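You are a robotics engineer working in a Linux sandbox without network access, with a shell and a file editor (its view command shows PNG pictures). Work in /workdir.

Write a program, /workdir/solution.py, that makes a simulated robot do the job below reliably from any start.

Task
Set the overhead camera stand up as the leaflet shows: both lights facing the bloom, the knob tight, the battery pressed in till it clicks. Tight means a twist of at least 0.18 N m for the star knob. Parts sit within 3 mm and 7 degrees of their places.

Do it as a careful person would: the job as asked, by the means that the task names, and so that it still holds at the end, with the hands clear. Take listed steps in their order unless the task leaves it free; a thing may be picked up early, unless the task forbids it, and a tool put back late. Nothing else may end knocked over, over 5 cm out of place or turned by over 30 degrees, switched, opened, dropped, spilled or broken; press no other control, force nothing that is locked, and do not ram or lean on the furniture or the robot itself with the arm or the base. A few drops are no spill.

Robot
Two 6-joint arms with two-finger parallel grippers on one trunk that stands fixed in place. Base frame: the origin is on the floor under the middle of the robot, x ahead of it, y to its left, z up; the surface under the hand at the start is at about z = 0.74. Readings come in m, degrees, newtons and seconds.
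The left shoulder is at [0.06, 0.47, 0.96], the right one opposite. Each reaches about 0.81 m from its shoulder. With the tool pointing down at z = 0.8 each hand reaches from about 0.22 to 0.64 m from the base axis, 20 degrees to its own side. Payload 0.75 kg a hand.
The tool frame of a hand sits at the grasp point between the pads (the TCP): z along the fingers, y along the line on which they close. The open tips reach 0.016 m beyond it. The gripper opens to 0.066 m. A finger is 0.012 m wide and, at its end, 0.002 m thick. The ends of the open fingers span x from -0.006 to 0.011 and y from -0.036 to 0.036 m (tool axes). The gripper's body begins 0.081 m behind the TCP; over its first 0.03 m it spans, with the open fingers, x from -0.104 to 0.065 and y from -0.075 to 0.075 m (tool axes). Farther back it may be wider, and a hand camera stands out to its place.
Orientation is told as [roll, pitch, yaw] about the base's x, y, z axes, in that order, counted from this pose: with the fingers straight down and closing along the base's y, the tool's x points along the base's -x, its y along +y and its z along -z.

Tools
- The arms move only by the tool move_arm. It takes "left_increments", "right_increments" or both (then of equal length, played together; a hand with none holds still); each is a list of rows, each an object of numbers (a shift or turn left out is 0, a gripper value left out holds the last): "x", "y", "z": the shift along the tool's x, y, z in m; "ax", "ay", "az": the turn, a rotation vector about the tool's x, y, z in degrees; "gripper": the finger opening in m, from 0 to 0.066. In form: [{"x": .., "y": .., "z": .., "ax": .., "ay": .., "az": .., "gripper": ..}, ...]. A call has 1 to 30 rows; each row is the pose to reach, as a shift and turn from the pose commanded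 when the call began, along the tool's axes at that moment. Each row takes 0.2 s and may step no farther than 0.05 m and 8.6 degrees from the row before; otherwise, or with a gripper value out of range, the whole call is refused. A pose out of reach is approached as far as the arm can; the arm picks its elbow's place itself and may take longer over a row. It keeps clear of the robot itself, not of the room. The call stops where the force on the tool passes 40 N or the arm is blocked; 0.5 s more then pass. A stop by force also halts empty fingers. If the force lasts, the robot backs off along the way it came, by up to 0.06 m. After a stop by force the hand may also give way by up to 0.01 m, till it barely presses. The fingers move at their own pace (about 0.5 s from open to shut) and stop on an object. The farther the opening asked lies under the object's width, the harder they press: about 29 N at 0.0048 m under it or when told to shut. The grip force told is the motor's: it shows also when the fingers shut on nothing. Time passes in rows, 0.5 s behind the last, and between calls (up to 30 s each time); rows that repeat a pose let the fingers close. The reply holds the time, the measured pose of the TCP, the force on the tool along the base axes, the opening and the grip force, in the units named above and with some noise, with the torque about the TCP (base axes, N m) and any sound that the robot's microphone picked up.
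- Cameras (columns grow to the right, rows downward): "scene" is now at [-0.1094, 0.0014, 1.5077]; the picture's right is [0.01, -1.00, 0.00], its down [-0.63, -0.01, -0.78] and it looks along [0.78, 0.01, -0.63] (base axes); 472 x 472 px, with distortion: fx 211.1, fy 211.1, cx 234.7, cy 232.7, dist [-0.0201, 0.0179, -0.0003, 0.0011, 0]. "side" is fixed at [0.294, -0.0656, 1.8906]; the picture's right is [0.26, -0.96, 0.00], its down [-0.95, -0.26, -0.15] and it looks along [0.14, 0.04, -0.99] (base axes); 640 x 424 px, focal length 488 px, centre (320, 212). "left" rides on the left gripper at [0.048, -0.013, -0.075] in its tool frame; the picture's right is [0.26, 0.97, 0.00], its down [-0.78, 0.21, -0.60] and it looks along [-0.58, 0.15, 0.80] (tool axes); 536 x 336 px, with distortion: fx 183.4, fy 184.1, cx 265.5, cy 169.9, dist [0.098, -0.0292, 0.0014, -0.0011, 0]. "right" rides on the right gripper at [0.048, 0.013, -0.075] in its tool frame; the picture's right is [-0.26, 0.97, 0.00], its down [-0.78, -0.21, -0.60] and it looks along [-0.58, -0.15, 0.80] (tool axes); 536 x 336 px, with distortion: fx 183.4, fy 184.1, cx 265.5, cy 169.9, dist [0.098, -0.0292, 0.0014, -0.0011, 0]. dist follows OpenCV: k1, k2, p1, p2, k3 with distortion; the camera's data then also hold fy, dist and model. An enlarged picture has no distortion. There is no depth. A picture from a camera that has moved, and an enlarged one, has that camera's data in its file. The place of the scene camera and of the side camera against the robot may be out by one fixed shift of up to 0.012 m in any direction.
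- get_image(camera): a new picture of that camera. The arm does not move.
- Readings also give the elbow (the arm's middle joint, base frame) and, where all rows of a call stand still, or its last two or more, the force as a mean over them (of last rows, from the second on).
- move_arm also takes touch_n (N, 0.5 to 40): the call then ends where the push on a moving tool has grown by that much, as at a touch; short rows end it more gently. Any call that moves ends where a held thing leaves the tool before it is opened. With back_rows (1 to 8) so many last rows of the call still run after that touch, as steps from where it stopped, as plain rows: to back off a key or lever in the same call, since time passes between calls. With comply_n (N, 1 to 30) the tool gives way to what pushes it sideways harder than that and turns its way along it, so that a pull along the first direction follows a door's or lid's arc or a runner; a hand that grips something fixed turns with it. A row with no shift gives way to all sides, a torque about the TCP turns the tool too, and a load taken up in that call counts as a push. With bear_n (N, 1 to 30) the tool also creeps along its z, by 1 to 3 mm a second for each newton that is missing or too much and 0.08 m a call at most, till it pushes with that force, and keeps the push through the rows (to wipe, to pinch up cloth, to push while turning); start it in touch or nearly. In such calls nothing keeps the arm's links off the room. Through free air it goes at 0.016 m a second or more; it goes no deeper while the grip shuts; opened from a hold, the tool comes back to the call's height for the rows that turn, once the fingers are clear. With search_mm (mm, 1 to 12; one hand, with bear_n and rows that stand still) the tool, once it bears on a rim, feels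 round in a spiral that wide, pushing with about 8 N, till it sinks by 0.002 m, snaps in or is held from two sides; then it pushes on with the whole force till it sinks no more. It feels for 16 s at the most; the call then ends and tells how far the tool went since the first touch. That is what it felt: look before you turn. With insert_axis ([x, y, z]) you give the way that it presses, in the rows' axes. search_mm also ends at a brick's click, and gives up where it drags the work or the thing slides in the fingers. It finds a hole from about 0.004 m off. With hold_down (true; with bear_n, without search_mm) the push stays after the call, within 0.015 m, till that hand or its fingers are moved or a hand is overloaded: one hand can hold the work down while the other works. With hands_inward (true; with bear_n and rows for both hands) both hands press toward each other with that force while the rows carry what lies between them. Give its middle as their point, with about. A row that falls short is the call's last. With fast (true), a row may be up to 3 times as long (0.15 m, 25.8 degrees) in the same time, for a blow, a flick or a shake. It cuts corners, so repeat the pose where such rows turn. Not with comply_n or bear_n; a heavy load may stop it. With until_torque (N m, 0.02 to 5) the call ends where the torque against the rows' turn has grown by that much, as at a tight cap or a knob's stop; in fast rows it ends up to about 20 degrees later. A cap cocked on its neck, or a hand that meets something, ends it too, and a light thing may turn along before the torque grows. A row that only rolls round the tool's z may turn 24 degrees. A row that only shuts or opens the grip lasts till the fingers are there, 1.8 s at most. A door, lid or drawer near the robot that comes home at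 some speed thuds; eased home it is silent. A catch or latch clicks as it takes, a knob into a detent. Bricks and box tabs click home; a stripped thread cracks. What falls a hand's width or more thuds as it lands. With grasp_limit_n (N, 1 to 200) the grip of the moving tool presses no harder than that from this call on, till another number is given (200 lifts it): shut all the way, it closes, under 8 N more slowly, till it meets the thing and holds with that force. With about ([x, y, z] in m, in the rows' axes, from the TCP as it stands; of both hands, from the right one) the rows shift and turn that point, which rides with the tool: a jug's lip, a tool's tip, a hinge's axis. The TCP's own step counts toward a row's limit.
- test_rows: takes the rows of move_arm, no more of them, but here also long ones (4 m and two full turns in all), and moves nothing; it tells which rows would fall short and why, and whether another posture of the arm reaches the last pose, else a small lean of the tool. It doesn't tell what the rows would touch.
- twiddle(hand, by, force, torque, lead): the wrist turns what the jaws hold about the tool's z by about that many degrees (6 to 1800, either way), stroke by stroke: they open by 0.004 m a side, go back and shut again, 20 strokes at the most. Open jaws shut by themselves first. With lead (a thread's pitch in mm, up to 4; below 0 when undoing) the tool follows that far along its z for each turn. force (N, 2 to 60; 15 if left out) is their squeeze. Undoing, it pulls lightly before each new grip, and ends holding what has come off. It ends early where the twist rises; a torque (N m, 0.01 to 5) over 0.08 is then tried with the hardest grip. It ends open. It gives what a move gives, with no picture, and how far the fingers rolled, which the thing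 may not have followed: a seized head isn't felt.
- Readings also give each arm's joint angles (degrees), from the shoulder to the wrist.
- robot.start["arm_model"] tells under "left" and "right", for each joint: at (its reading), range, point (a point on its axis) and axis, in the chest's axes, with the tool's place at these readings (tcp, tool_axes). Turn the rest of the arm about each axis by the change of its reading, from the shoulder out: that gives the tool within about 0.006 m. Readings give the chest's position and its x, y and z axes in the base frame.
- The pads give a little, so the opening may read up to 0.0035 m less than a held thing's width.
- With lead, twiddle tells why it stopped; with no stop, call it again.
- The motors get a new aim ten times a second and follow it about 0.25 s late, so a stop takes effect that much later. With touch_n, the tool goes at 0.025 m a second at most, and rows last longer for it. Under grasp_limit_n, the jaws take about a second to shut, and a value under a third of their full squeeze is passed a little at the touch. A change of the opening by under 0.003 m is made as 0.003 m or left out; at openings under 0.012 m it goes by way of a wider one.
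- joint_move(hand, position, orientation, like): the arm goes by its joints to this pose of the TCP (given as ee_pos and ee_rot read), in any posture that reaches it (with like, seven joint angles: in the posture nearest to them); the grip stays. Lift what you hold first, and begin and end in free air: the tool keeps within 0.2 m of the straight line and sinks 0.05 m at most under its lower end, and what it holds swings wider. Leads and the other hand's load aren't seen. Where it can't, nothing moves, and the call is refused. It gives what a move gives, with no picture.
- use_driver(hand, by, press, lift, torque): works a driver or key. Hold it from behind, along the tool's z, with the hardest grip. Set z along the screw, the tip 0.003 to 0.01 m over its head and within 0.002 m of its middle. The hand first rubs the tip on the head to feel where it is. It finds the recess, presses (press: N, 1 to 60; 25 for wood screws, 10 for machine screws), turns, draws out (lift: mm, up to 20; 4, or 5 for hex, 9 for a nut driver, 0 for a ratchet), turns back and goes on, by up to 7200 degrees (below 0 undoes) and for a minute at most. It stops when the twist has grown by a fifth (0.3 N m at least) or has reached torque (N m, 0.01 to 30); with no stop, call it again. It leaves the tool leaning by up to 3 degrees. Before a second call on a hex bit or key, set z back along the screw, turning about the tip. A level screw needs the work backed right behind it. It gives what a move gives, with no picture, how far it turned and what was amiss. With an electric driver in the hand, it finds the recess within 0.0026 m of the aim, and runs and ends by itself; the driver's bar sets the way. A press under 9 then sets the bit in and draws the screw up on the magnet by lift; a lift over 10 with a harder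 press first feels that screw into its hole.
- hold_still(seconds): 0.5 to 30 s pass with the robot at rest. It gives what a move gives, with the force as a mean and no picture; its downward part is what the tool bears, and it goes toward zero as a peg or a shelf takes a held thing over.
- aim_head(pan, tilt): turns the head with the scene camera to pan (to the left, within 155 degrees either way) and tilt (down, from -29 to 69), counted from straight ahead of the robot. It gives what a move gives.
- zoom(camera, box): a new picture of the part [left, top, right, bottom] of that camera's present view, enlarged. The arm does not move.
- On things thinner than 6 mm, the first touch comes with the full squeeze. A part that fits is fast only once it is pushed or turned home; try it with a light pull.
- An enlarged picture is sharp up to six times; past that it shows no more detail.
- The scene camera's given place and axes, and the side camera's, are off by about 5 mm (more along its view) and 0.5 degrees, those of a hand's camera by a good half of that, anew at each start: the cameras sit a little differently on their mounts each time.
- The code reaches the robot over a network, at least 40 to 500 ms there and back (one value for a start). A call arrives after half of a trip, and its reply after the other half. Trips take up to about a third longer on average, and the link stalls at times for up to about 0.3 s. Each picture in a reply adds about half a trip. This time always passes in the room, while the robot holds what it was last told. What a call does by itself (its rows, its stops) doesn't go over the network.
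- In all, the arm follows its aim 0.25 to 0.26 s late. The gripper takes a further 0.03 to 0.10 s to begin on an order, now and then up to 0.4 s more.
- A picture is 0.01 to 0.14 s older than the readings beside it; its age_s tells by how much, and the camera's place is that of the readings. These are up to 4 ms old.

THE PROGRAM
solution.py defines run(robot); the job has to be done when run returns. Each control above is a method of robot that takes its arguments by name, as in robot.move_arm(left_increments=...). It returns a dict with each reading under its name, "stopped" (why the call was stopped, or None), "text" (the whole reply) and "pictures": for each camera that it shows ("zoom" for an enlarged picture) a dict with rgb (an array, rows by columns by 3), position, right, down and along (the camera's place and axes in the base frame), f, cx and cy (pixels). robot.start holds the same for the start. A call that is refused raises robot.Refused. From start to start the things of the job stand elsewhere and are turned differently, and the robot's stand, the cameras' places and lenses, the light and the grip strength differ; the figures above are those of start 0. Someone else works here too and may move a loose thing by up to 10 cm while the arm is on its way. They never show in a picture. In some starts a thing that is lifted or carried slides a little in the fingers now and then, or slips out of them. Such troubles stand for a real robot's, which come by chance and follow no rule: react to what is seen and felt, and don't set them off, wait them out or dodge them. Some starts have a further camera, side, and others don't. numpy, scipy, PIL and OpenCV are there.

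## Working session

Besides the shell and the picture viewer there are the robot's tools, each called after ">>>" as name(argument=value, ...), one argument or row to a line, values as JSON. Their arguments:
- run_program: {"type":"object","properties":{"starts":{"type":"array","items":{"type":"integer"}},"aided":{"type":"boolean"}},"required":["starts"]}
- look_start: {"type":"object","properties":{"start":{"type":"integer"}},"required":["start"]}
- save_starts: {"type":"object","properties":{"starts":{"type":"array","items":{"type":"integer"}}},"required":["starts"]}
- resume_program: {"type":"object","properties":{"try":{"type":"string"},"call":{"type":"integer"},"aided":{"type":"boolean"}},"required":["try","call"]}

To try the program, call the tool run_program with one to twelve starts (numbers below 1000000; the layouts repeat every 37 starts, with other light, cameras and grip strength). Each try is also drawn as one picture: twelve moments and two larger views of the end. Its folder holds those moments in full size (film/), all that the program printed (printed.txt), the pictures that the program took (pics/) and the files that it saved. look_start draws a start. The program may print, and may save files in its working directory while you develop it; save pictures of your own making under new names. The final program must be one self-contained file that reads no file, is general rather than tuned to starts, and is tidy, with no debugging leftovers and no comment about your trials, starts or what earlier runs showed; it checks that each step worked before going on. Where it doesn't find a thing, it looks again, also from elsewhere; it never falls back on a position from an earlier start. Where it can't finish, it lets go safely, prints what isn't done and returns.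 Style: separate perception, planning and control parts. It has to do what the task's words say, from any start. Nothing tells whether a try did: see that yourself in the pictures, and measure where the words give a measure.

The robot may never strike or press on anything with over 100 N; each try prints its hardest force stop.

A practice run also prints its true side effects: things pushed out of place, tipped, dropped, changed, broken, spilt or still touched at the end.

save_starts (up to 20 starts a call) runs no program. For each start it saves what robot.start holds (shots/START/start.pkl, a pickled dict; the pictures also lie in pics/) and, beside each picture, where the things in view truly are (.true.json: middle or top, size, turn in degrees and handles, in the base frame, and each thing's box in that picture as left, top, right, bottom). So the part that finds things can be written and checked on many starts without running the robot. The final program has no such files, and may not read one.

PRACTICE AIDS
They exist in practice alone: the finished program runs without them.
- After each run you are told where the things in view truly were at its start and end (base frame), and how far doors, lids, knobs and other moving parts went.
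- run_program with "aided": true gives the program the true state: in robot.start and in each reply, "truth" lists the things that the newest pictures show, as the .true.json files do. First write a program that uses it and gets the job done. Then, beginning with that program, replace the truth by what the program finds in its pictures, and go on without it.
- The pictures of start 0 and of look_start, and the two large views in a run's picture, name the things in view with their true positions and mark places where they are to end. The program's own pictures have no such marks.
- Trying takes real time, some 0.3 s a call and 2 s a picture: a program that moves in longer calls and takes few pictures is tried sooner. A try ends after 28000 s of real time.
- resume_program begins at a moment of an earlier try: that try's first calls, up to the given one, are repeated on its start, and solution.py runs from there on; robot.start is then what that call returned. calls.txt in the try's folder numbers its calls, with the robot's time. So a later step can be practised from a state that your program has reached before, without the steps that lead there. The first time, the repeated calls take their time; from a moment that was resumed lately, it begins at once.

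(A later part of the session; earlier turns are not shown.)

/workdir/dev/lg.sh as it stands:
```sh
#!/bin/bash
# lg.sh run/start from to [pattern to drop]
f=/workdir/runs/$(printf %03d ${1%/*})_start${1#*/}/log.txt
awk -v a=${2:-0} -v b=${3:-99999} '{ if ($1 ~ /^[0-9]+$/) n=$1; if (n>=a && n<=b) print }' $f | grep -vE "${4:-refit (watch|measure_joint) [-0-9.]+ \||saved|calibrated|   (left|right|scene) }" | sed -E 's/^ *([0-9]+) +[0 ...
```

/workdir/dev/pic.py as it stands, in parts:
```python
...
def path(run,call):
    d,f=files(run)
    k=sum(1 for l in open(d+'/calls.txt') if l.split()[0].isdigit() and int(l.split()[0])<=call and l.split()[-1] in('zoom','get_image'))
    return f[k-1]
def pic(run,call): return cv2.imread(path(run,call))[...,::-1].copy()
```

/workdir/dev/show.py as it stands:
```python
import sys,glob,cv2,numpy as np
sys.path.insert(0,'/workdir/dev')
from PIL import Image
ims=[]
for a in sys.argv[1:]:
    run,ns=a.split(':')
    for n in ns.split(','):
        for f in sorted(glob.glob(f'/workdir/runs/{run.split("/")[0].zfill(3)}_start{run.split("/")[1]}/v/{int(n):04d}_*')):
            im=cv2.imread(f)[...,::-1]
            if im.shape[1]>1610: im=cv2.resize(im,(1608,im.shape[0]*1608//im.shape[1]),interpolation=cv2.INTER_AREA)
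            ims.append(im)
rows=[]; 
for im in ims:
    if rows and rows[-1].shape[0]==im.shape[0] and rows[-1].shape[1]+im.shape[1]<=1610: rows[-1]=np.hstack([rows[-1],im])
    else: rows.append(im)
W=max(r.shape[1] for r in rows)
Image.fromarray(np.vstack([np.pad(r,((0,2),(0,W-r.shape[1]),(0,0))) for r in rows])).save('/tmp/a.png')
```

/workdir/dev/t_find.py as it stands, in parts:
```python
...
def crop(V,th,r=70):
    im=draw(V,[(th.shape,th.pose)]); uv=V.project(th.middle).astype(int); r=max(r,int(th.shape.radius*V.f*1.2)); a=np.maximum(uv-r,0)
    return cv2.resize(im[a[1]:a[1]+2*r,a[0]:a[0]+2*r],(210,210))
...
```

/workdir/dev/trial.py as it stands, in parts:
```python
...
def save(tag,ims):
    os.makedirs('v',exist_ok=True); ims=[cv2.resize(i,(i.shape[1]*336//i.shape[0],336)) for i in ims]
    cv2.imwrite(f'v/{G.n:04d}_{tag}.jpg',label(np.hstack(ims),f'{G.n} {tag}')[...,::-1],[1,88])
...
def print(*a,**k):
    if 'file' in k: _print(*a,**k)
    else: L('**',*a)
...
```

View /tmp/a.png

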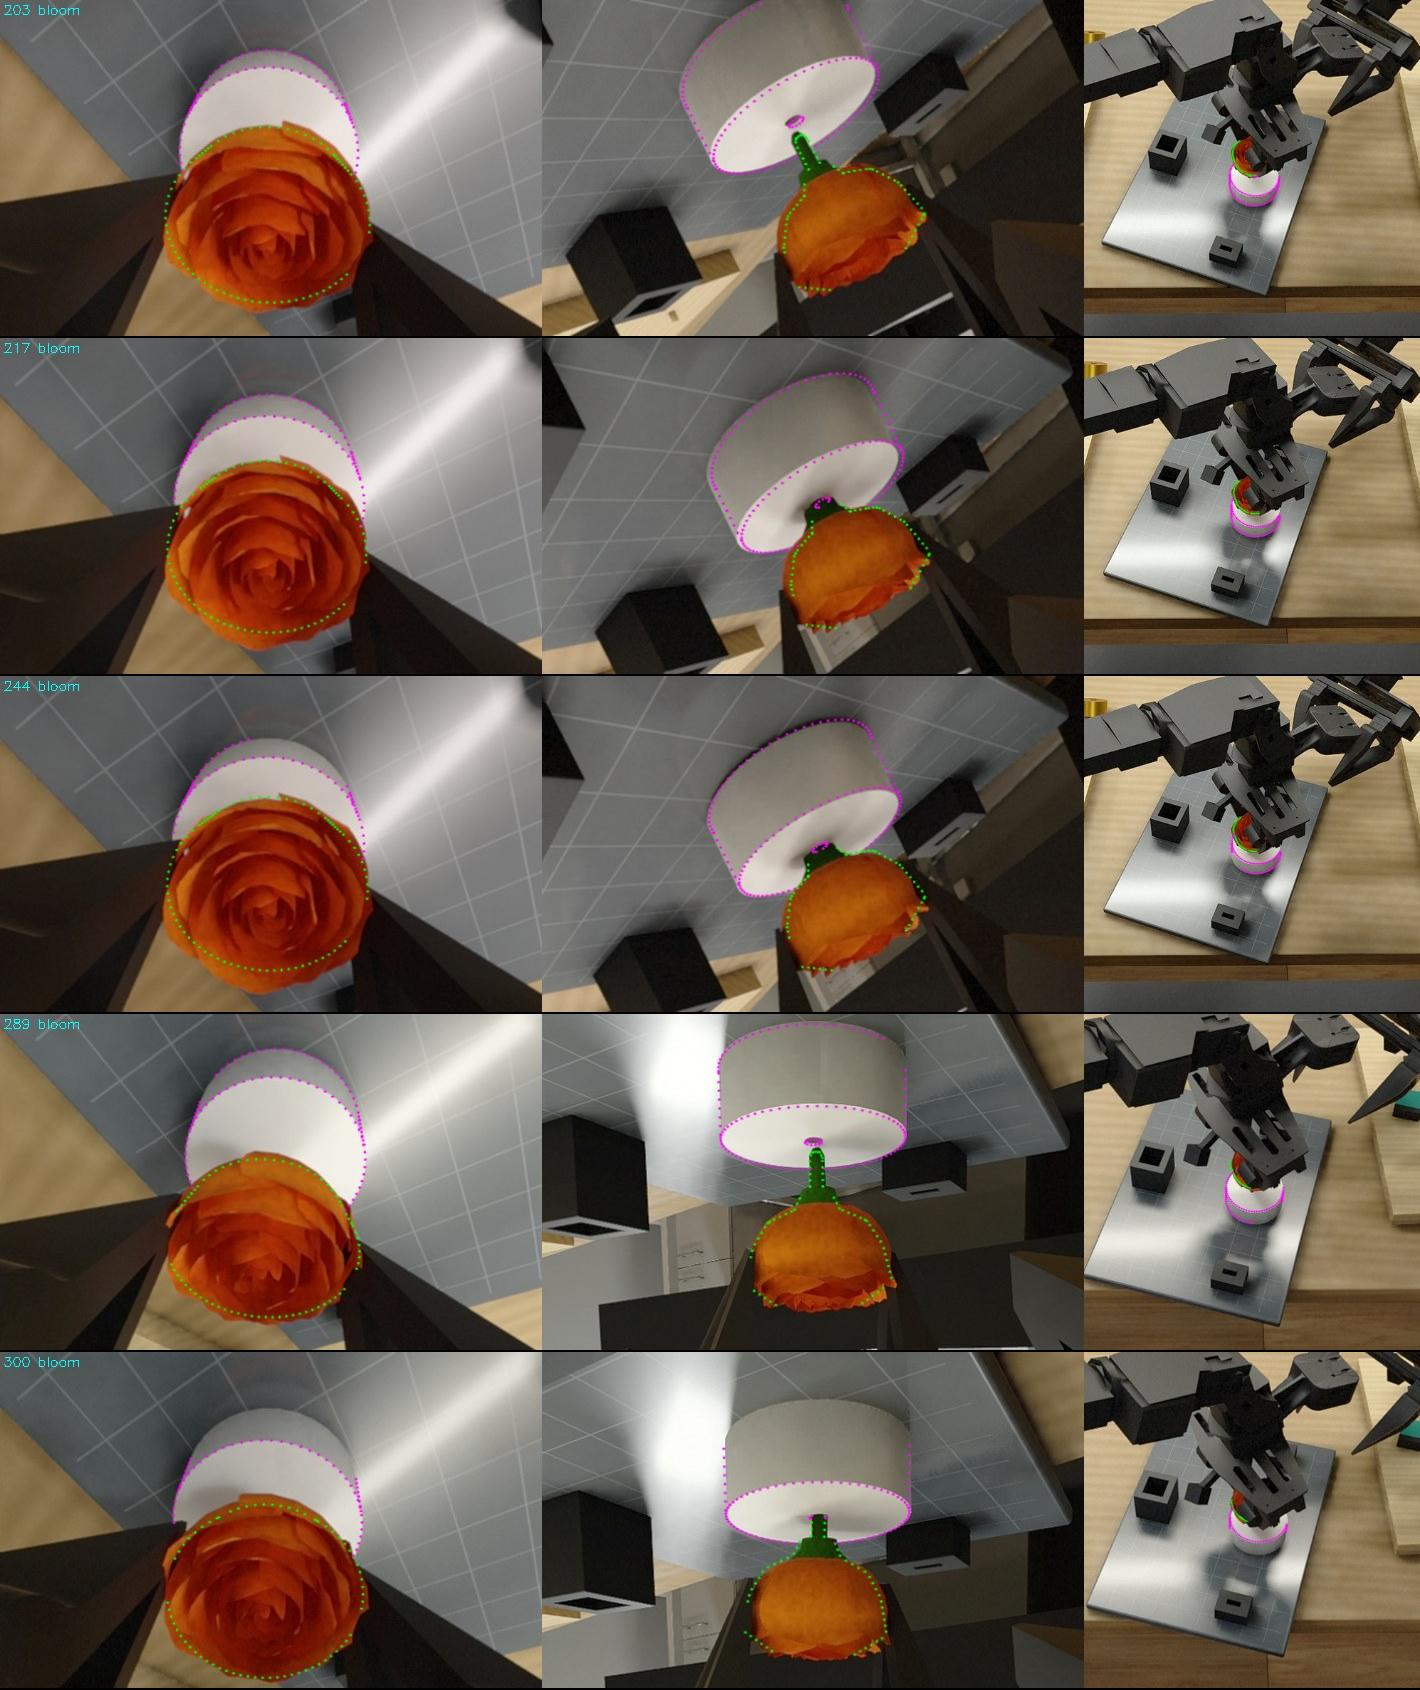

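```bash
cd /workdir; dev/lg.sh 28/1 1118 1500 'refit watch|saved|refit measure_joint' | cut -c1-170; ls runs/028_start1/v | awk -F_ '$1>1118 && $1<1160' | tr '\n' ' '
```

```text
1118 joint counterweight [0.2 1.2 -0.2] [-0.3 -0.9 0.] entry 16 gap 47.7
1118 == step camera
1127 find camera 1.21 s0.93 moved [-0.8 -5.4 -0.6] 1.1s [err [-2.1 -3.7 -0.7] tilt 0/0]
1127 plan camera right cost 3.0 last True w52 tip [0.0 0.8 24.1] tilts 8>7 open 66,66 to [395.6 -36.5 901.3] st 2 chk 2 0.0s
1135 hold camera gap 51.5/52 [-0.2 -0.5 0.5 -0.2 0.1 -0.]
1138 refit measure_load 0.95 | camera s0.84 n405 d[-0.2 0.0 -0.4 0.2 -0.0 0.1] [err [-1.5 -3.4 -0.2] tilt 0/0]
1138 plan camera held right cost 3.0 last True w52 tip [0.0 1.0 24.4] tilts 7>7 open 0,66 to [395.6 -36.5 901.3] st 2 chk 2 0.0s
1147 joint camera [-0.8 -1.6 38.7] [0.2 0.2 0.6] entry 14 gap 51.5
1151 joint camera [-0.3 -1.1 18.1] [-0.3 0.3 -0.1] entry 14 gap 51.5
1175 joint camera [-0.0 -3.8 0.4] [-1.1 1.2 0.3] entry 14 gap 51.5
1189 joint camera [0.0 -3.4 0.3] [-1.7 0.5 0.4] entry 14 gap 51.5
1212 joint camera [1.2 0.1 13.3] [0.3 0.0 -0.3] entry 14 gap 51.5
1218 joint camera [-1.0 0.4 13.8] [-1.7 0.2 -0.8] entry 14 gap 51.5
1231 joint camera [0.5 0.7 13.4] [-0.3 -0.3 -0.3] entry 14 gap 51.5
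1238 joint camera [-0.5 -3.8 -0.] [-0.4 0.2 0.3] entry 14 gap 51.5
1248 joint camera [-0.5 -2.9 -0.] [-0.5 0.4 0.2] entry 14 gap 51.5
1254 joint camera [0.4 -0.3 25.6] [0.7 -0.5 0.2] entry 14 gap 51.5
1261 joint camera [0.4 0.0 13.5] [-0.0 0.3 0.3] entry 14 gap 51.5
1275 joint camera [-0.2 -2.6 6.3] [-0.7 -0.1 -0.9] entry 14 gap 51.5
1283 joint camera [0.6 -3.4 0.3] [-1.2 0.4 0.3] entry 14 gap 51.5
1289 joint camera [-0.1 3.2 26.7] [0.6 -0.6 -0.7] entry 14 gap 51.5
1296 joint camera [-1.6 -3.6 0.2] [-0.9 0.9 0.] entry 14 gap 51.5
1310 joint camera [-1.2 -3.8 0.2] [-1.5 1.0 0.3] entry 14 gap 51.5
1320 joint camera [-0.6 -2.9 -0.] [-0.8 0.4 0.3] entry 14 gap 51.5
1321 ** Setback: the camera does not go in.
1321 plan camera held right cost 3.5 last True w52 tip [0.1 1.1 24.2] tilts 7>7 open 0,66 to [480.0 -495.0 740.] st 1153 chk 2 0.5s
1324 refit measure_load 0.98 | camera s0.85 n454 d[0.1 -0.0 -0.1 -0.2 -0.4 -0.1] [err [-5.0 -3.0 -0.] tilt 0/0]
1346 survey front 0.302 wall -0.64 base [400.2 2.4] -4 [] 0s
1346 == step camera
1353 find camera 1.20 s0.92 moved [1.4 -0.6 -0.7] 1.2s [err [-4.6 -3.6 -0.7] tilt 0/0]
1353 plan camera right cost 3.1 last True w36 tip [0.0 0.0 24.] tilts 0>0 open 50,50 to [392.0 -35.3 896.7] st 2 chk 2 0.0s
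1361 hold camera gap 35.5/36 [-0.9 0.2 -1.0 0.2 0.2 -0.]
1364 refit measure_load 0.91 | camera s0.93 n332 d[0.0 0.1 1.0 0.1 -0.4 -0.3] [err [-6.2 -3.3 -0.6] tilt 0/0]
1364 plan camera held right cost 3.3 last True w36 tip [-0.1 0.0 23.] tilts 1>1 open 0,49 to [392.0 -35.3 896.7] st 2 chk 2 0.0s
1372 joint camera [-5.4 0.1 34.5] [0.5 0.0 0.2] entry 14 gap 35.5
1376 joint camera [-1.0 -0.3 17.9] [0.3 0.3 -0.] entry 14 gap 35.5
1390 joint camera [0.3 -0.8 1.] [-1.8 0.7 -0.2] entry 14 gap 35.5
1398 joint camera [0.4 -0.3 0.4] [-0.4 0.4 -0.1] entry 14 gap 49.6
1398 == step battery
1405 find battery 1.54 s0.95 moved [-10.1 -0.7 -0.8] 0.9s [err [-4.4 -2.0 -1.5] tilt 89/90]
1405 plan battery right cost 5.5 last True w28 tip [0.0 1.3 24.2] tilts 29>59 open 42,42 to [395.6 -36.7 928.3] st 2 chk 96 0.7s
1412 hold battery gap 26.9/28 [0.4 0.4 -0.1 0.4 -0.3 -0.2]
1415 refit measure_load 1.29 | battery s0.84 n269 d[0.0 1.4 0.5 -0.7 0.5 0.1] [err [-4.3 -1.9 -0.2] tilt 87/90]
1415 plan battery held right cost 3.7 last True w27 tip [0.2 2.0 25.6] tilts 28>59 open 0,41 to [395.6 -36.7 928.3] st 2 chk 2 0.0s
1423 joint battery [0.5 1.9 41.3] [-3.7 0.2 0.6] entry 16 gap 26.9
1427 joint battery [-2.1 -0.4 21.3] [0.3 0.0 0.6] entry 16 gap 26.9
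1433 joint battery [-0.9 0.4 5.] [1.2 0.0 0.4] entry 16 gap 26.9
1439 ! heard: snap
1445 joint battery [0.7 -2.5 -2.8] [-0.7 -0.6 0.3] entry 16 gap 41.0
1445 ** Setback: the battery is not in its place.
1462 survey front 0.302 wall -0.64 base [400.2 2.4] -4 [] batt0.0 batt0.4 1s
1462 == step battery
1470 find battery NONE
1470 ** Setback: the battery is not where it was.
1485 survey front 0.302 wall -0.64 base [400.2 2.4] -4 [] batt0.0 batt0.1 1s
1485 == step battery
1491 find battery 0.03 s0.51 moved [11.4 -9.7 3.1] 0.8s [err [92.4 -15.5 -180.6] tilt 85/0]
1491 ** Setback: the battery is not where it was.
1127_find_camera.jpg 1129_camera.jpg 1131_camera.jpg 1138_camera.jpg 1147_camera.jpg 1151_camera.jpg 
```

```bash
cd /workdir; python3 dev/show.py 28/1:1127,1151,1353,1376,1445
```

```text
(no output)
```

View /tmp/a.png

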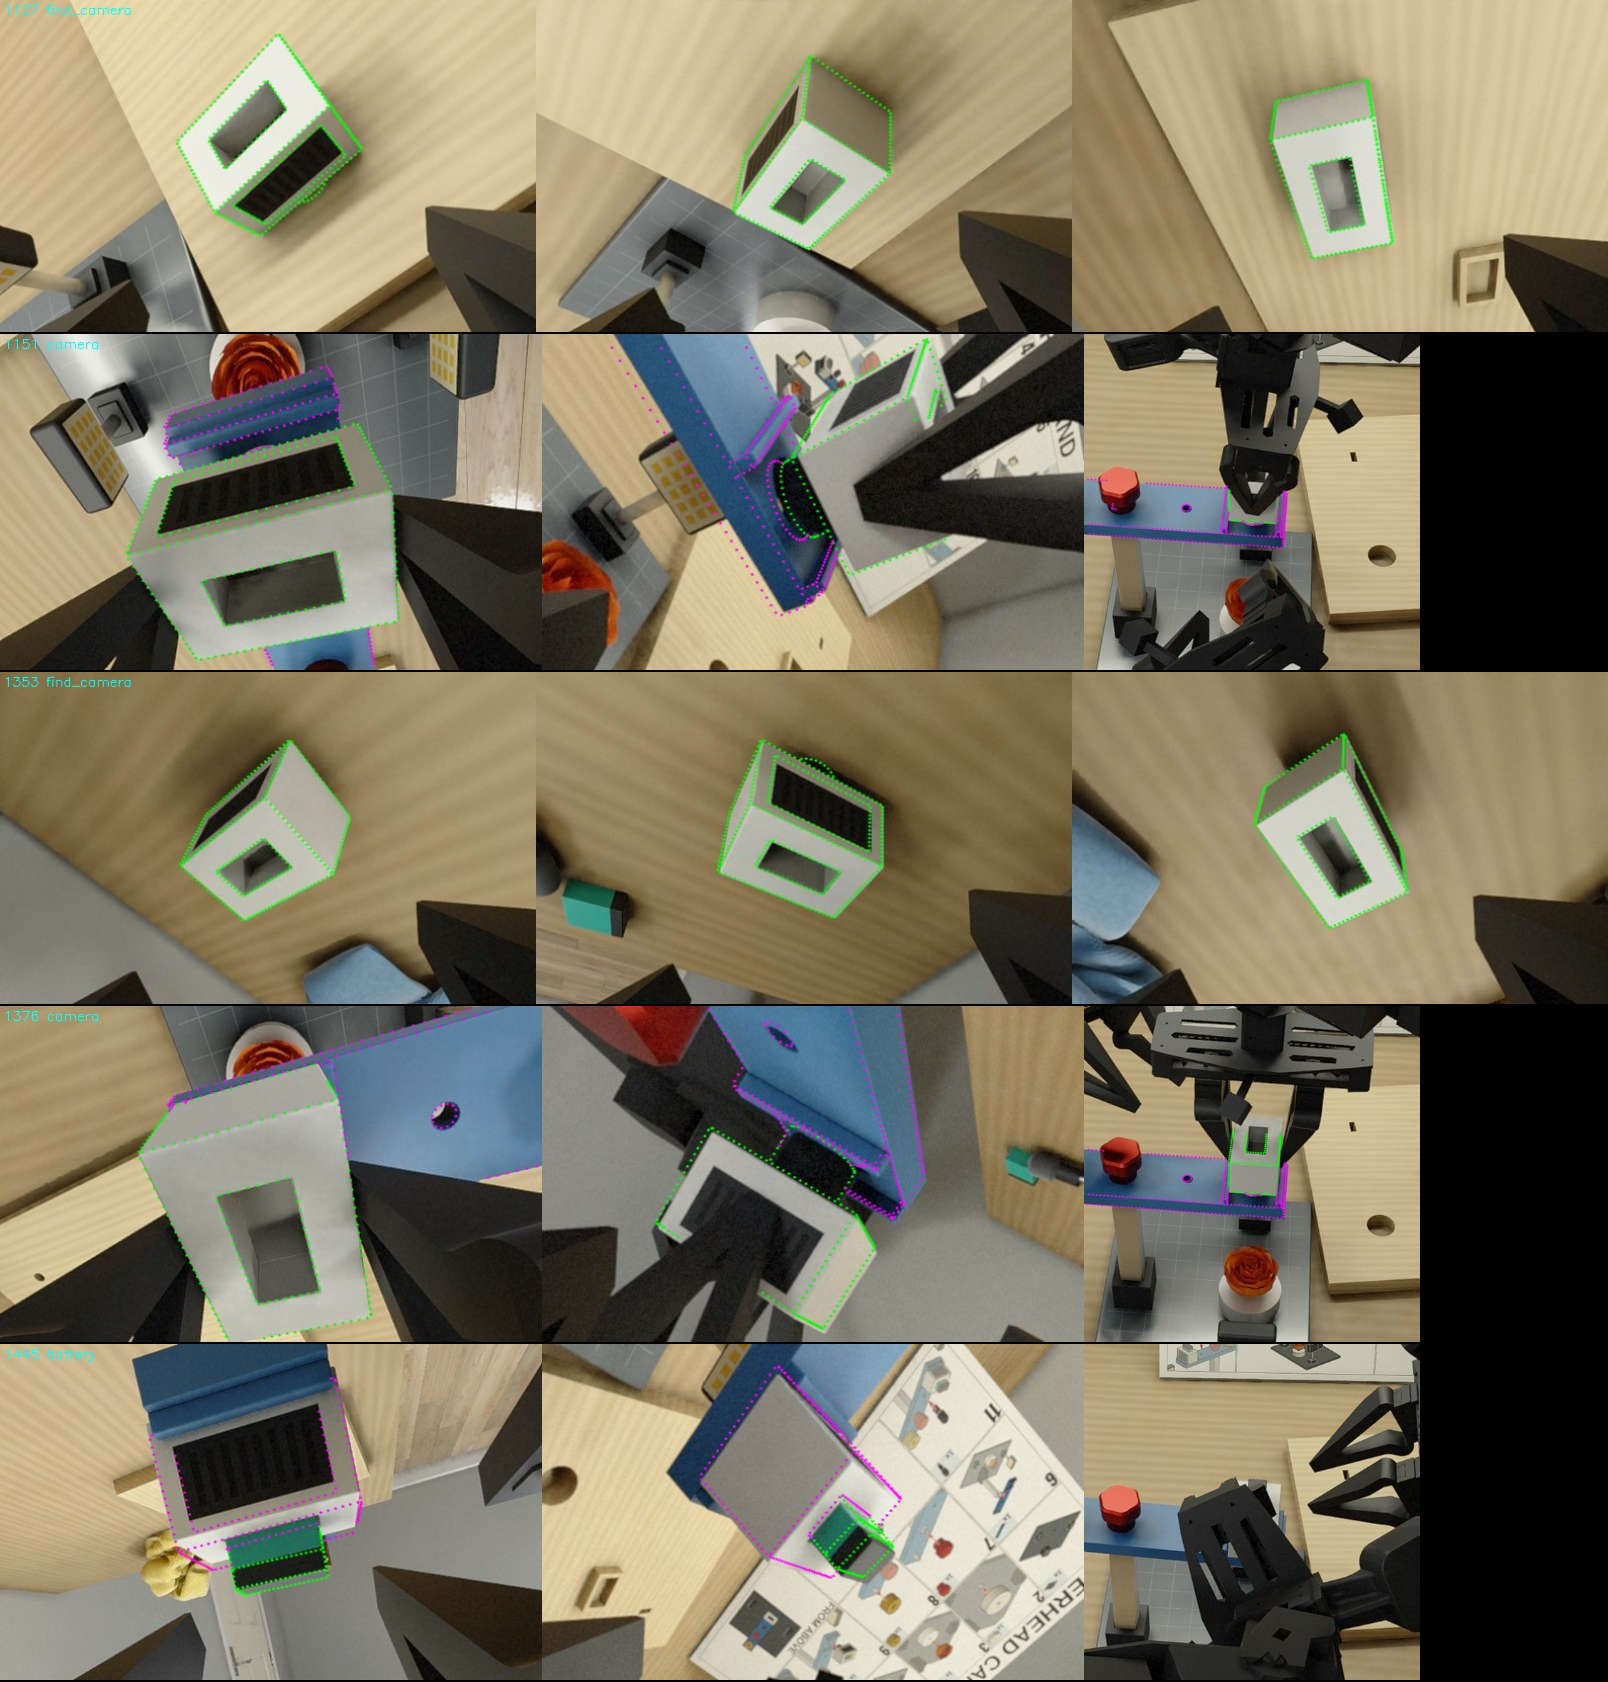

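```bash
cd /workdir; ls runs/028_start0/v | grep camera | tr '\n' ' '; ls runs/028_start6/v | grep camera | tr '\n' ' '; python3 dev/show.py 28/6:668,690,736,767 28/0:907,927; cat dev/pic.py
```

```text
0912_find_camera.jpg 0915_camera.jpg 0917_camera.jpg 0924_camera.jpg 0931_camera.jpg 0935_camera.jpg 0949_camera.jpg 0956_camera.jpg 0668_find_camera.jpg 0670_camera.jpg 0672_camera.jpg 0678_camera.jpg 0686_camera.jpg 0690_camera.jpg 0704_camera.jpg 0718_camera.jpg 0730_camera.jpg 0736_camera.jpg 0750_camera.jpg 0759_camera.jpg 0767_camera.jpg import cv2,glob,json
def files(run):
    d='/workdir/runs/%03d_start%s'%(int(run.split('/')[0]),run.split('/')[1])
    f=[x for x in glob.glob(d+'/pics/*.png') if not x.split('/')[-1].startswith('000')]
    return d,sorted(f,key=lambda x:int(x.split('/')[-1].split('_')[0]))
def path(run,call):
    d,f=files(run)
    k=sum(1 for l in open(d+'/calls.txt') if l.split()[0].isdigit() and int(l.split()[0])<=call and l.split()[-1] in('zoom','get_image'))
    return f[k-1]
def pic(run,call): return cv2.imread(path(run,call))[...,::-1].copy()
```

View /tmp/a.png

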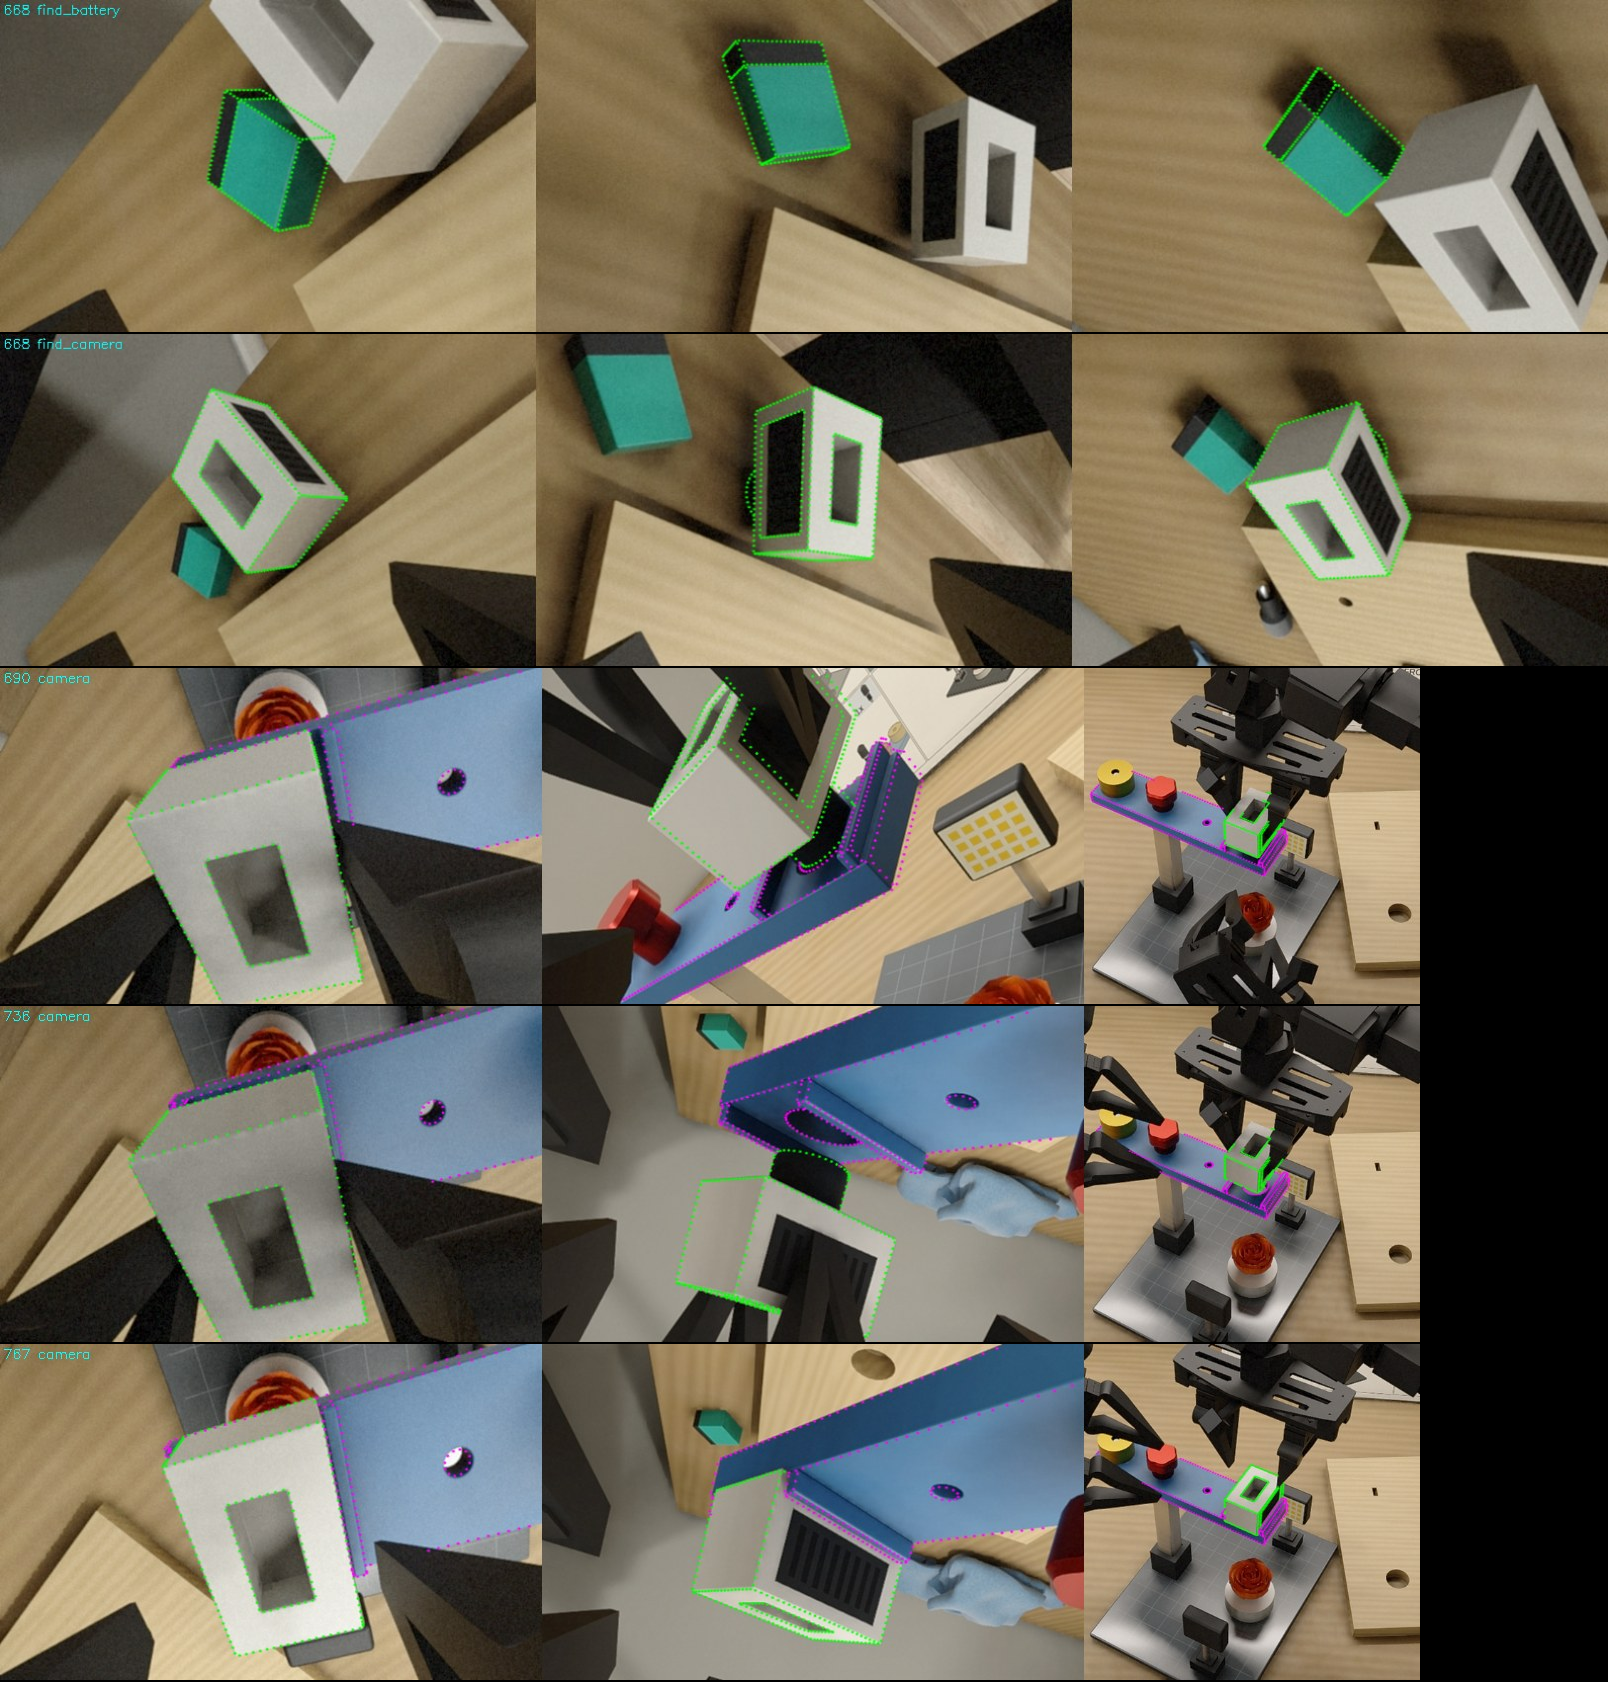

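```bash
cd /workdir; ls pics | head -50; ls runs | head -12; ls start0/pics; ls runs/001*/pics | head -40
```

```text
003_start0
005_start29
006_start10
006_start29
007_start18
007_start55
007_start9
008_start22
008_start34
009_start22
009_start34
010_start9
000_left.json
000_left.png
000_right.json
000_right.png
000_scene.json
000_scene.png
000_side.json
000_side.pngls: cannot access 'runs/001*/pics': No such file or directory
```

```bash
cd /workdir; ls runs/003_start0 runs/003_start0/pics | head -80; ls /tmp/*.png | head -50
```

```text
runs/003_start0:
calls.txt
film
film.png
pics
printed.txt
solution.py
z_base.png
z_leaf.png
z_leaf1.png
z_leaf2.png
z_leaf3.png
z_leaf4.png
z_left.png
z_right.png
z_sbase.png
z_sleaf.png
z_sleft.png
z_sright.png

runs/003_start0/pics:
000_left.json
000_left.png
000_right.json
000_right.png
000_scene.json
000_scene.png
000_side.json
000_side.png
001_zoom.json
001_zoom.png
002_zoom.json
002_zoom.png
003_zoom.json
003_zoom.png
004_zoom.json
004_zoom.png
005_zoom.json
005_zoom.png
006_zoom.json
006_zoom.png
007_zoom.json
007_zoom.png
008_zoom.json
008_zoom.png
009_zoom.json
009_zoom.png
010_zoom.json
010_zoom.png
011_zoom.json
011_zoom.png
012_zoom.json
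012_zoom.png
/tmp/a.png
/tmp/b.png
```

```bash
cd /workdir; python3 -c "
from PIL import Image
import numpy as np
ims=[Image.open(f'runs/003_start0/z_leaf{i}.png').convert('RGB') for i in (1,2,3,4)]
print([i.size for i in ims])
ims=[np.array(i.resize((i.width*3//2,i.height*3//2),Image.LANCZOS)) for i in ims]
Image.fromarray(np.vstack([np.hstack(ims[:2]),np.hstack(ims[2:])])).save('/tmp/a.png')"
```

```text
[(640, 424), (640, 424), (640, 424), (640, 424)]
```

View /tmp/a.png

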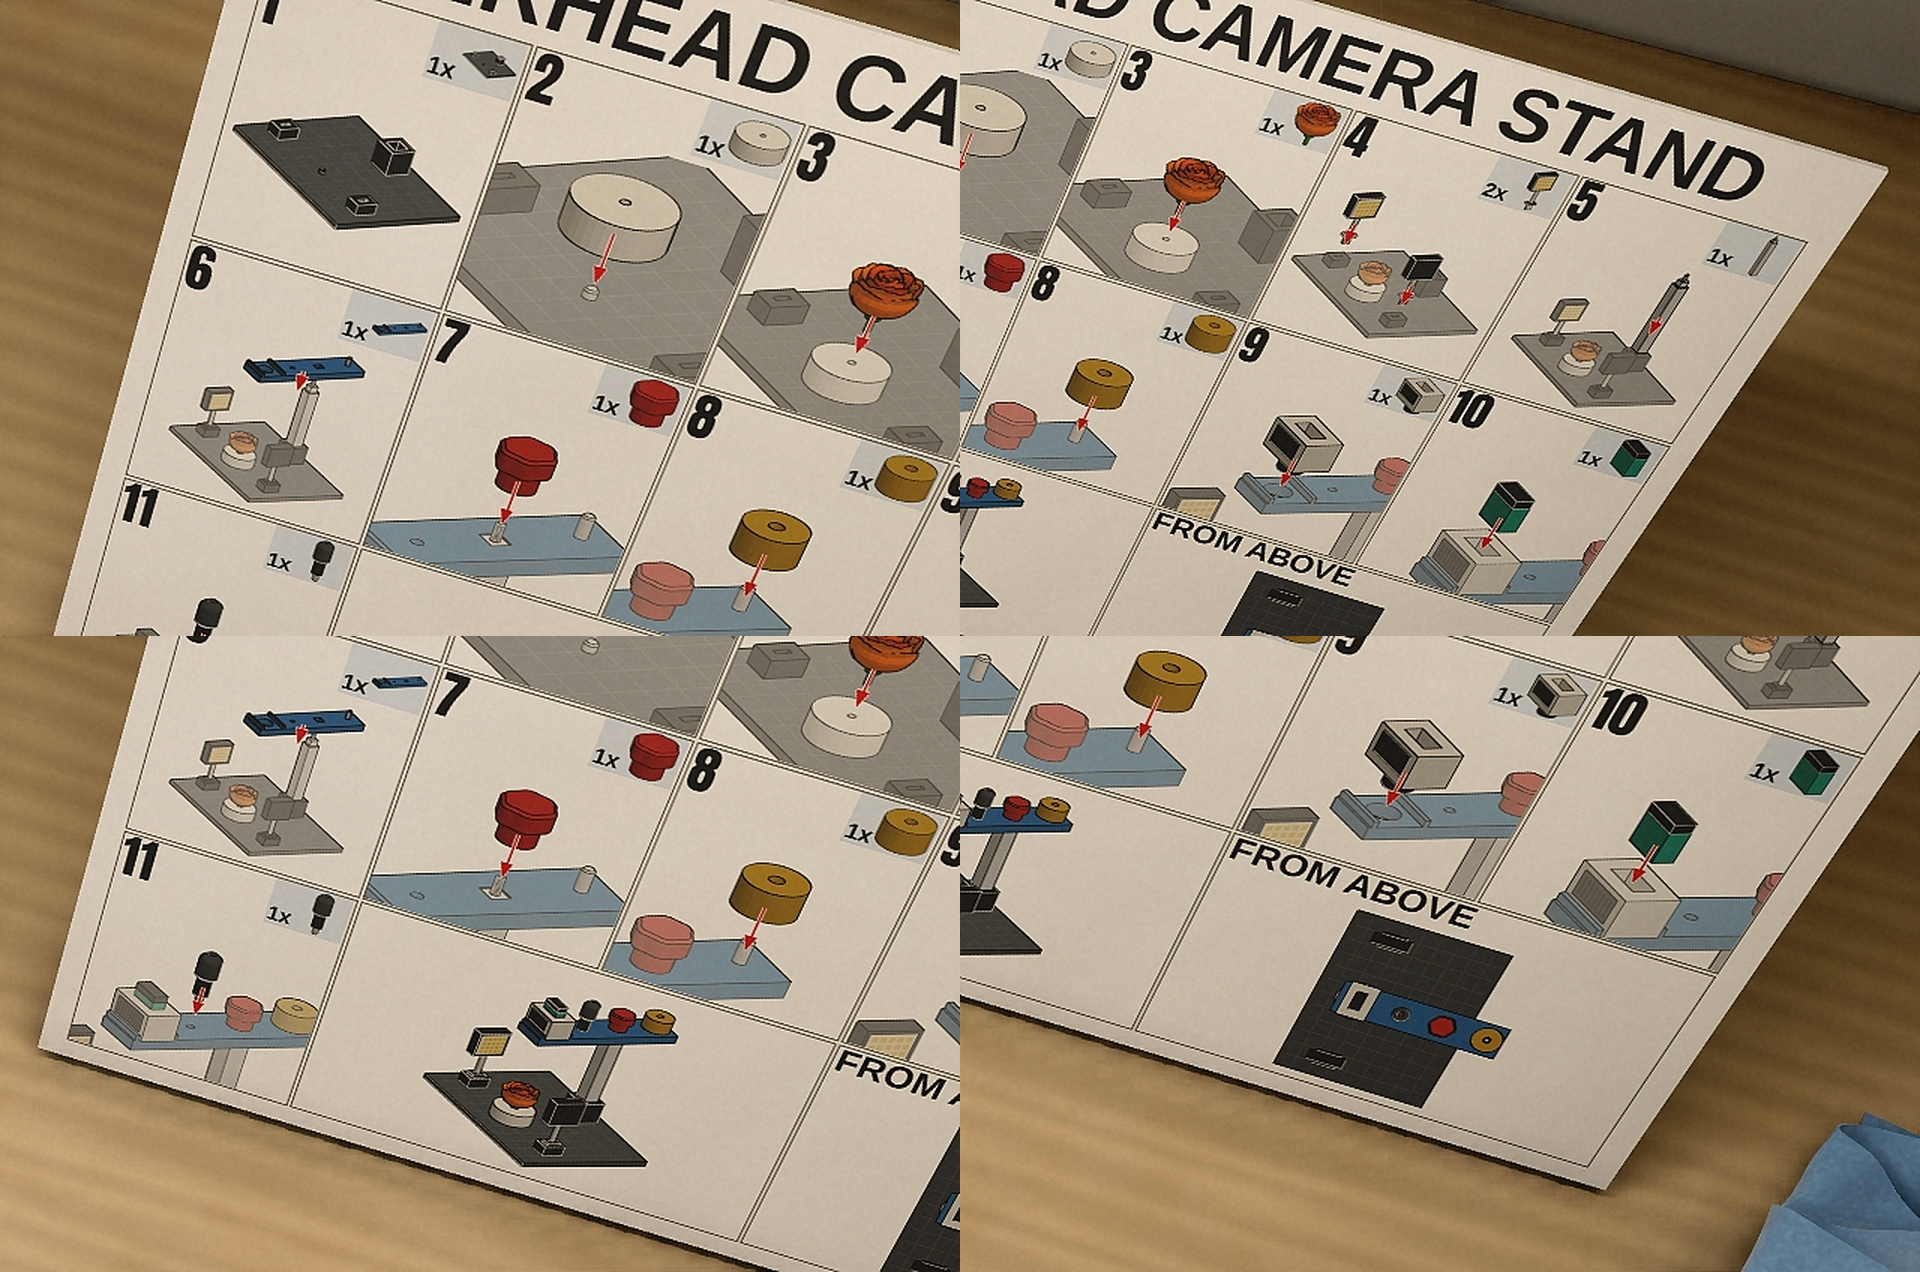

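```bash
cd /workdir; python3 -c "
from PIL import Image
import numpy as np
a=Image.open('runs/003_start0/z_leaf4.png').convert('RGB'); b=Image.open('runs/003_start0/z_leaf2.png').convert('RGB'); c=Image.open('runs/003_start0/z_leaf3.png').convert('RGB')
def cr(i,x,y,r=40):
    x=np.array(i.crop((x-r,y-r,x+r,y+r)).resize((480,480),Image.BICUBIC)).astype(float)
    return (255*(x/255)**0.6).astype('u1')
ims=[cr(a,300,80),cr(a,435,180),cr(b,225,295),cr(b,335,375),cr(c,95,250),cr(c,365,255)]
Image.fromarray(np.vstack([np.hstack(ims[:3]),np.hstack(ims[3:])])).save('/tmp/a.png')"; cat shots/0/pics/000_scene.true.json 2>/dev/null | head -c 1500; ls shots/0 shots/0/pics
```

```text
{"time_s": 0.0, "things": [{"name": "camera stand base", "centre": [0.498, 0.038, 0.762], "size": [0.25, 0.19, 0.045], "yaw": 106.0, "tilt": 0, "foot_top_z": [0.74, 0.785], "box": [196, 257, 261, 303]}, {"name": "turntable plinth", "centre": [0.392, 0.296, 0.768], "size": [0.056, 0.056, 0.02], "yaw": -98.0, "tilt": 0, "foot_top_z": [0.758, 0.778], "box": [154, 287, 170, 302]}, {"name": "sample bloom", "centre": [0.403, 0.381, 0.769], "size": [0.046, 0.046, 0.048], "yaw": -98.0, "tilt": 0, "foot_top_z": [0.745, 0.793], "box": [135, 284, 148, 295]}, {"name": "mini panel light", "centre": [0.574, -0.221, 0.791], "size": [0.016, 0.046, 0.094], "yaw": -87.0, "tilt": 0, "foot_top_z": [0.744, 0.838], "box": [281, 249, 288, 265]}, {"name": "mini panel light", "centre": [0.549, -0.379, 0.766], "size": [0.016, 0.046, 0.094], "yaw": 138.0, "tilt": 90, "foot_top_z": [0.758, 0.774], "box": [306, 263, 328, 272]}, {"name": "square column", "centre": [0.575, 0.307, 0.845], "size": [0.02, 0.02, 0.175], "yaw": -98.0, "tilt": 0, "foot_top_z": [0.758, 0.933], "box": [162, 238, 173, 260]}, {"name": "boom arm", "centre":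 [0.449, 0.462, 0.772], "size": [0.048, 0.205, 0.028], "yaw": 97.0, "tilt": 0, "foot_top_z": [0.758, 0.786], "box": [114, 263, 140, 306]}, {"name": "counterweight", "centre": [0.476, 0.26, 0.768], "size": [0.037, 0.037, 0.02], "yaw": 136.0, "tilt": 0, "foot_top_z": [0.758, 0.778], "box": [171, 273, 181, 283]}, {"name": "cube camera", "centre": [0.456, -0.436, 0.763], "size": [0.052shots/0:
pics
start.pkl

shots/0/pics:
000_left.json
000_left.png
000_left.true.json
000_right.json
000_right.png
000_right.true.json
000_scene.json
000_scene.png
000_scene.true.json
000_side.json
000_side.png
000_side.true.json
```

View /tmp/a.png

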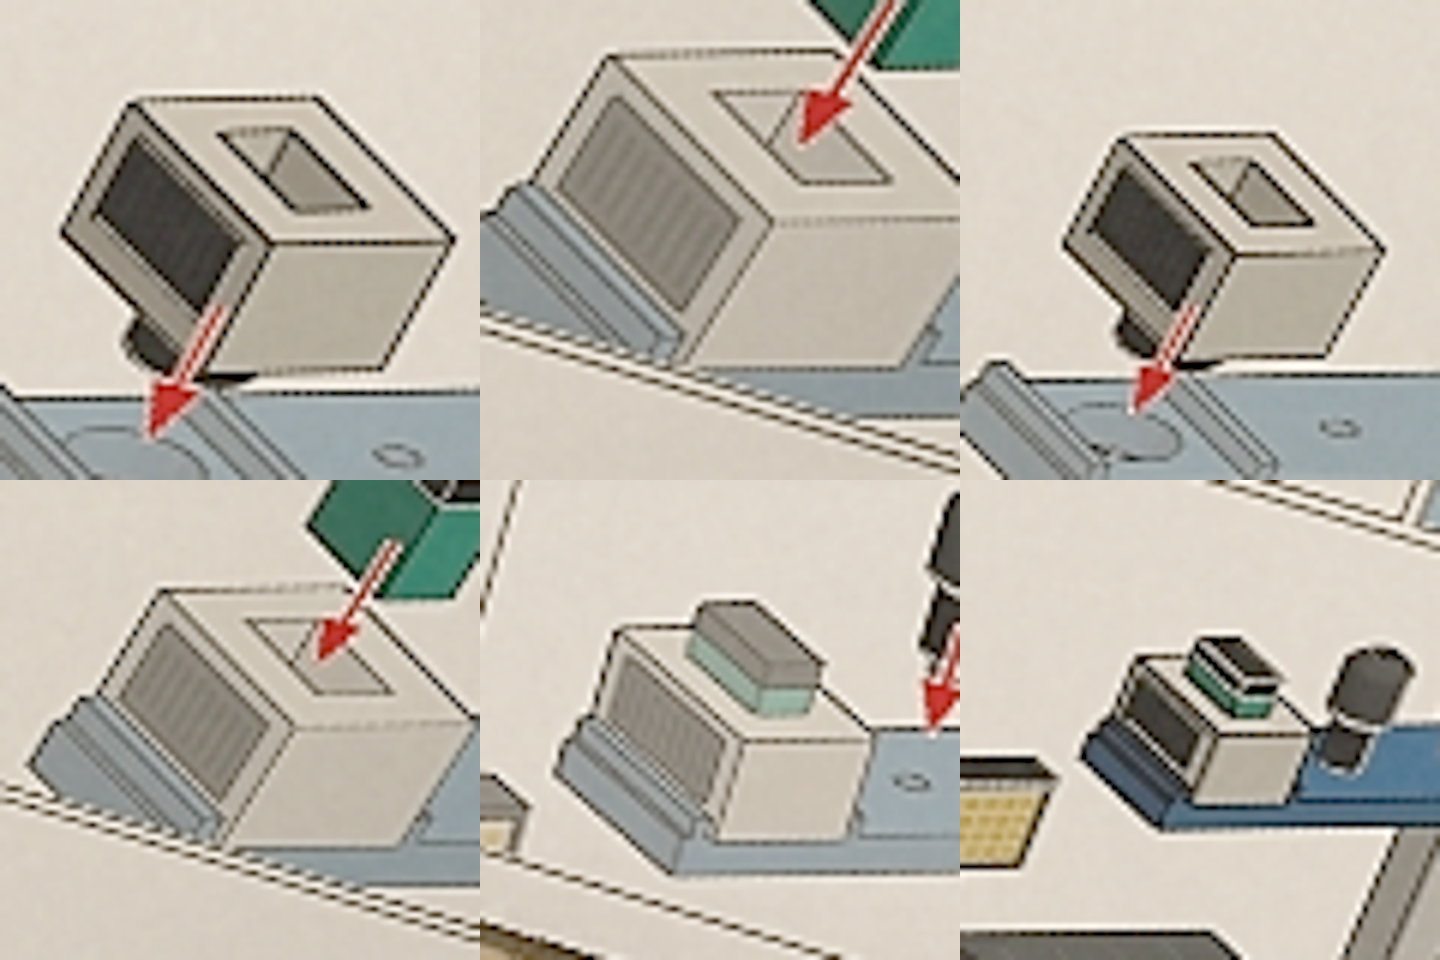

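```bash
cd /workdir; grep -n "^66[0-9] \|^68[0-9] \|^69[0-9] " runs/028_start6/calls.txt | head -40; python3 - <<'E'
import sys; sys.path.insert(0,'dev')
from pic import *
import numpy as np
from PIL import Image
ims=[]
for run,c in (('28/6',660),('28/6',663),('28/6',664),('28/6',667),('28/6',689),('28/6',766)):
    try:
        x=pic(run,c).astype(float); ims.append((255*np.clip(x/90,0,1)**0.7).astype('u1'))
    except Exception as e: print(e)
ims=[i for i in ims if i.shape==ims[0].shape]
while len(ims)%3: ims.append(ims[0]*0)
Image.fromarray(np.vstack([np.hstack(ims[i:i+3]) for i in range(0,len(ims),3)])).save('/tmp/a.png')
E
```

```text
660:660 1316.2 s move_arm
661:661 1316.4 s zoom
662:662 1316.8 s zoom
663:663 1321.7 s move_arm
664:664 1321.9 s zoom
665:665 1322.2 s zoom
666:666 1327.9 s move_arm
667:667 1328.1 s zoom
668:668 1328.5 s zoom
669:669 1334.6 s move_arm
680:680 1358.4 s move_arm
681:681 1362.5 s move_arm
682:682 1362.7 s zoom
683:683 1363.0 s zoom
684:684 1363.4 s zoom
685:685 1363.7 s zoom
686:686 1364.0 s zoom
687:687 1366.2 s move_arm
688:688 1366.5 s zoom
689:689 1366.8 s zoom
690:690 1367.1 s zoom
691:691 1368.7 s move_arm
692:692 1370.0 s move_arm
693:693 1371.2 s move_arm
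694:694 1372.3 s move_arm
695:695 1373.7 s move_arm
696:696 1374.8 s move_arm
697:697 1376.0 s move_arm
698:698 1377.1 s move_arm
699:699 1378.3 s move_arm
```

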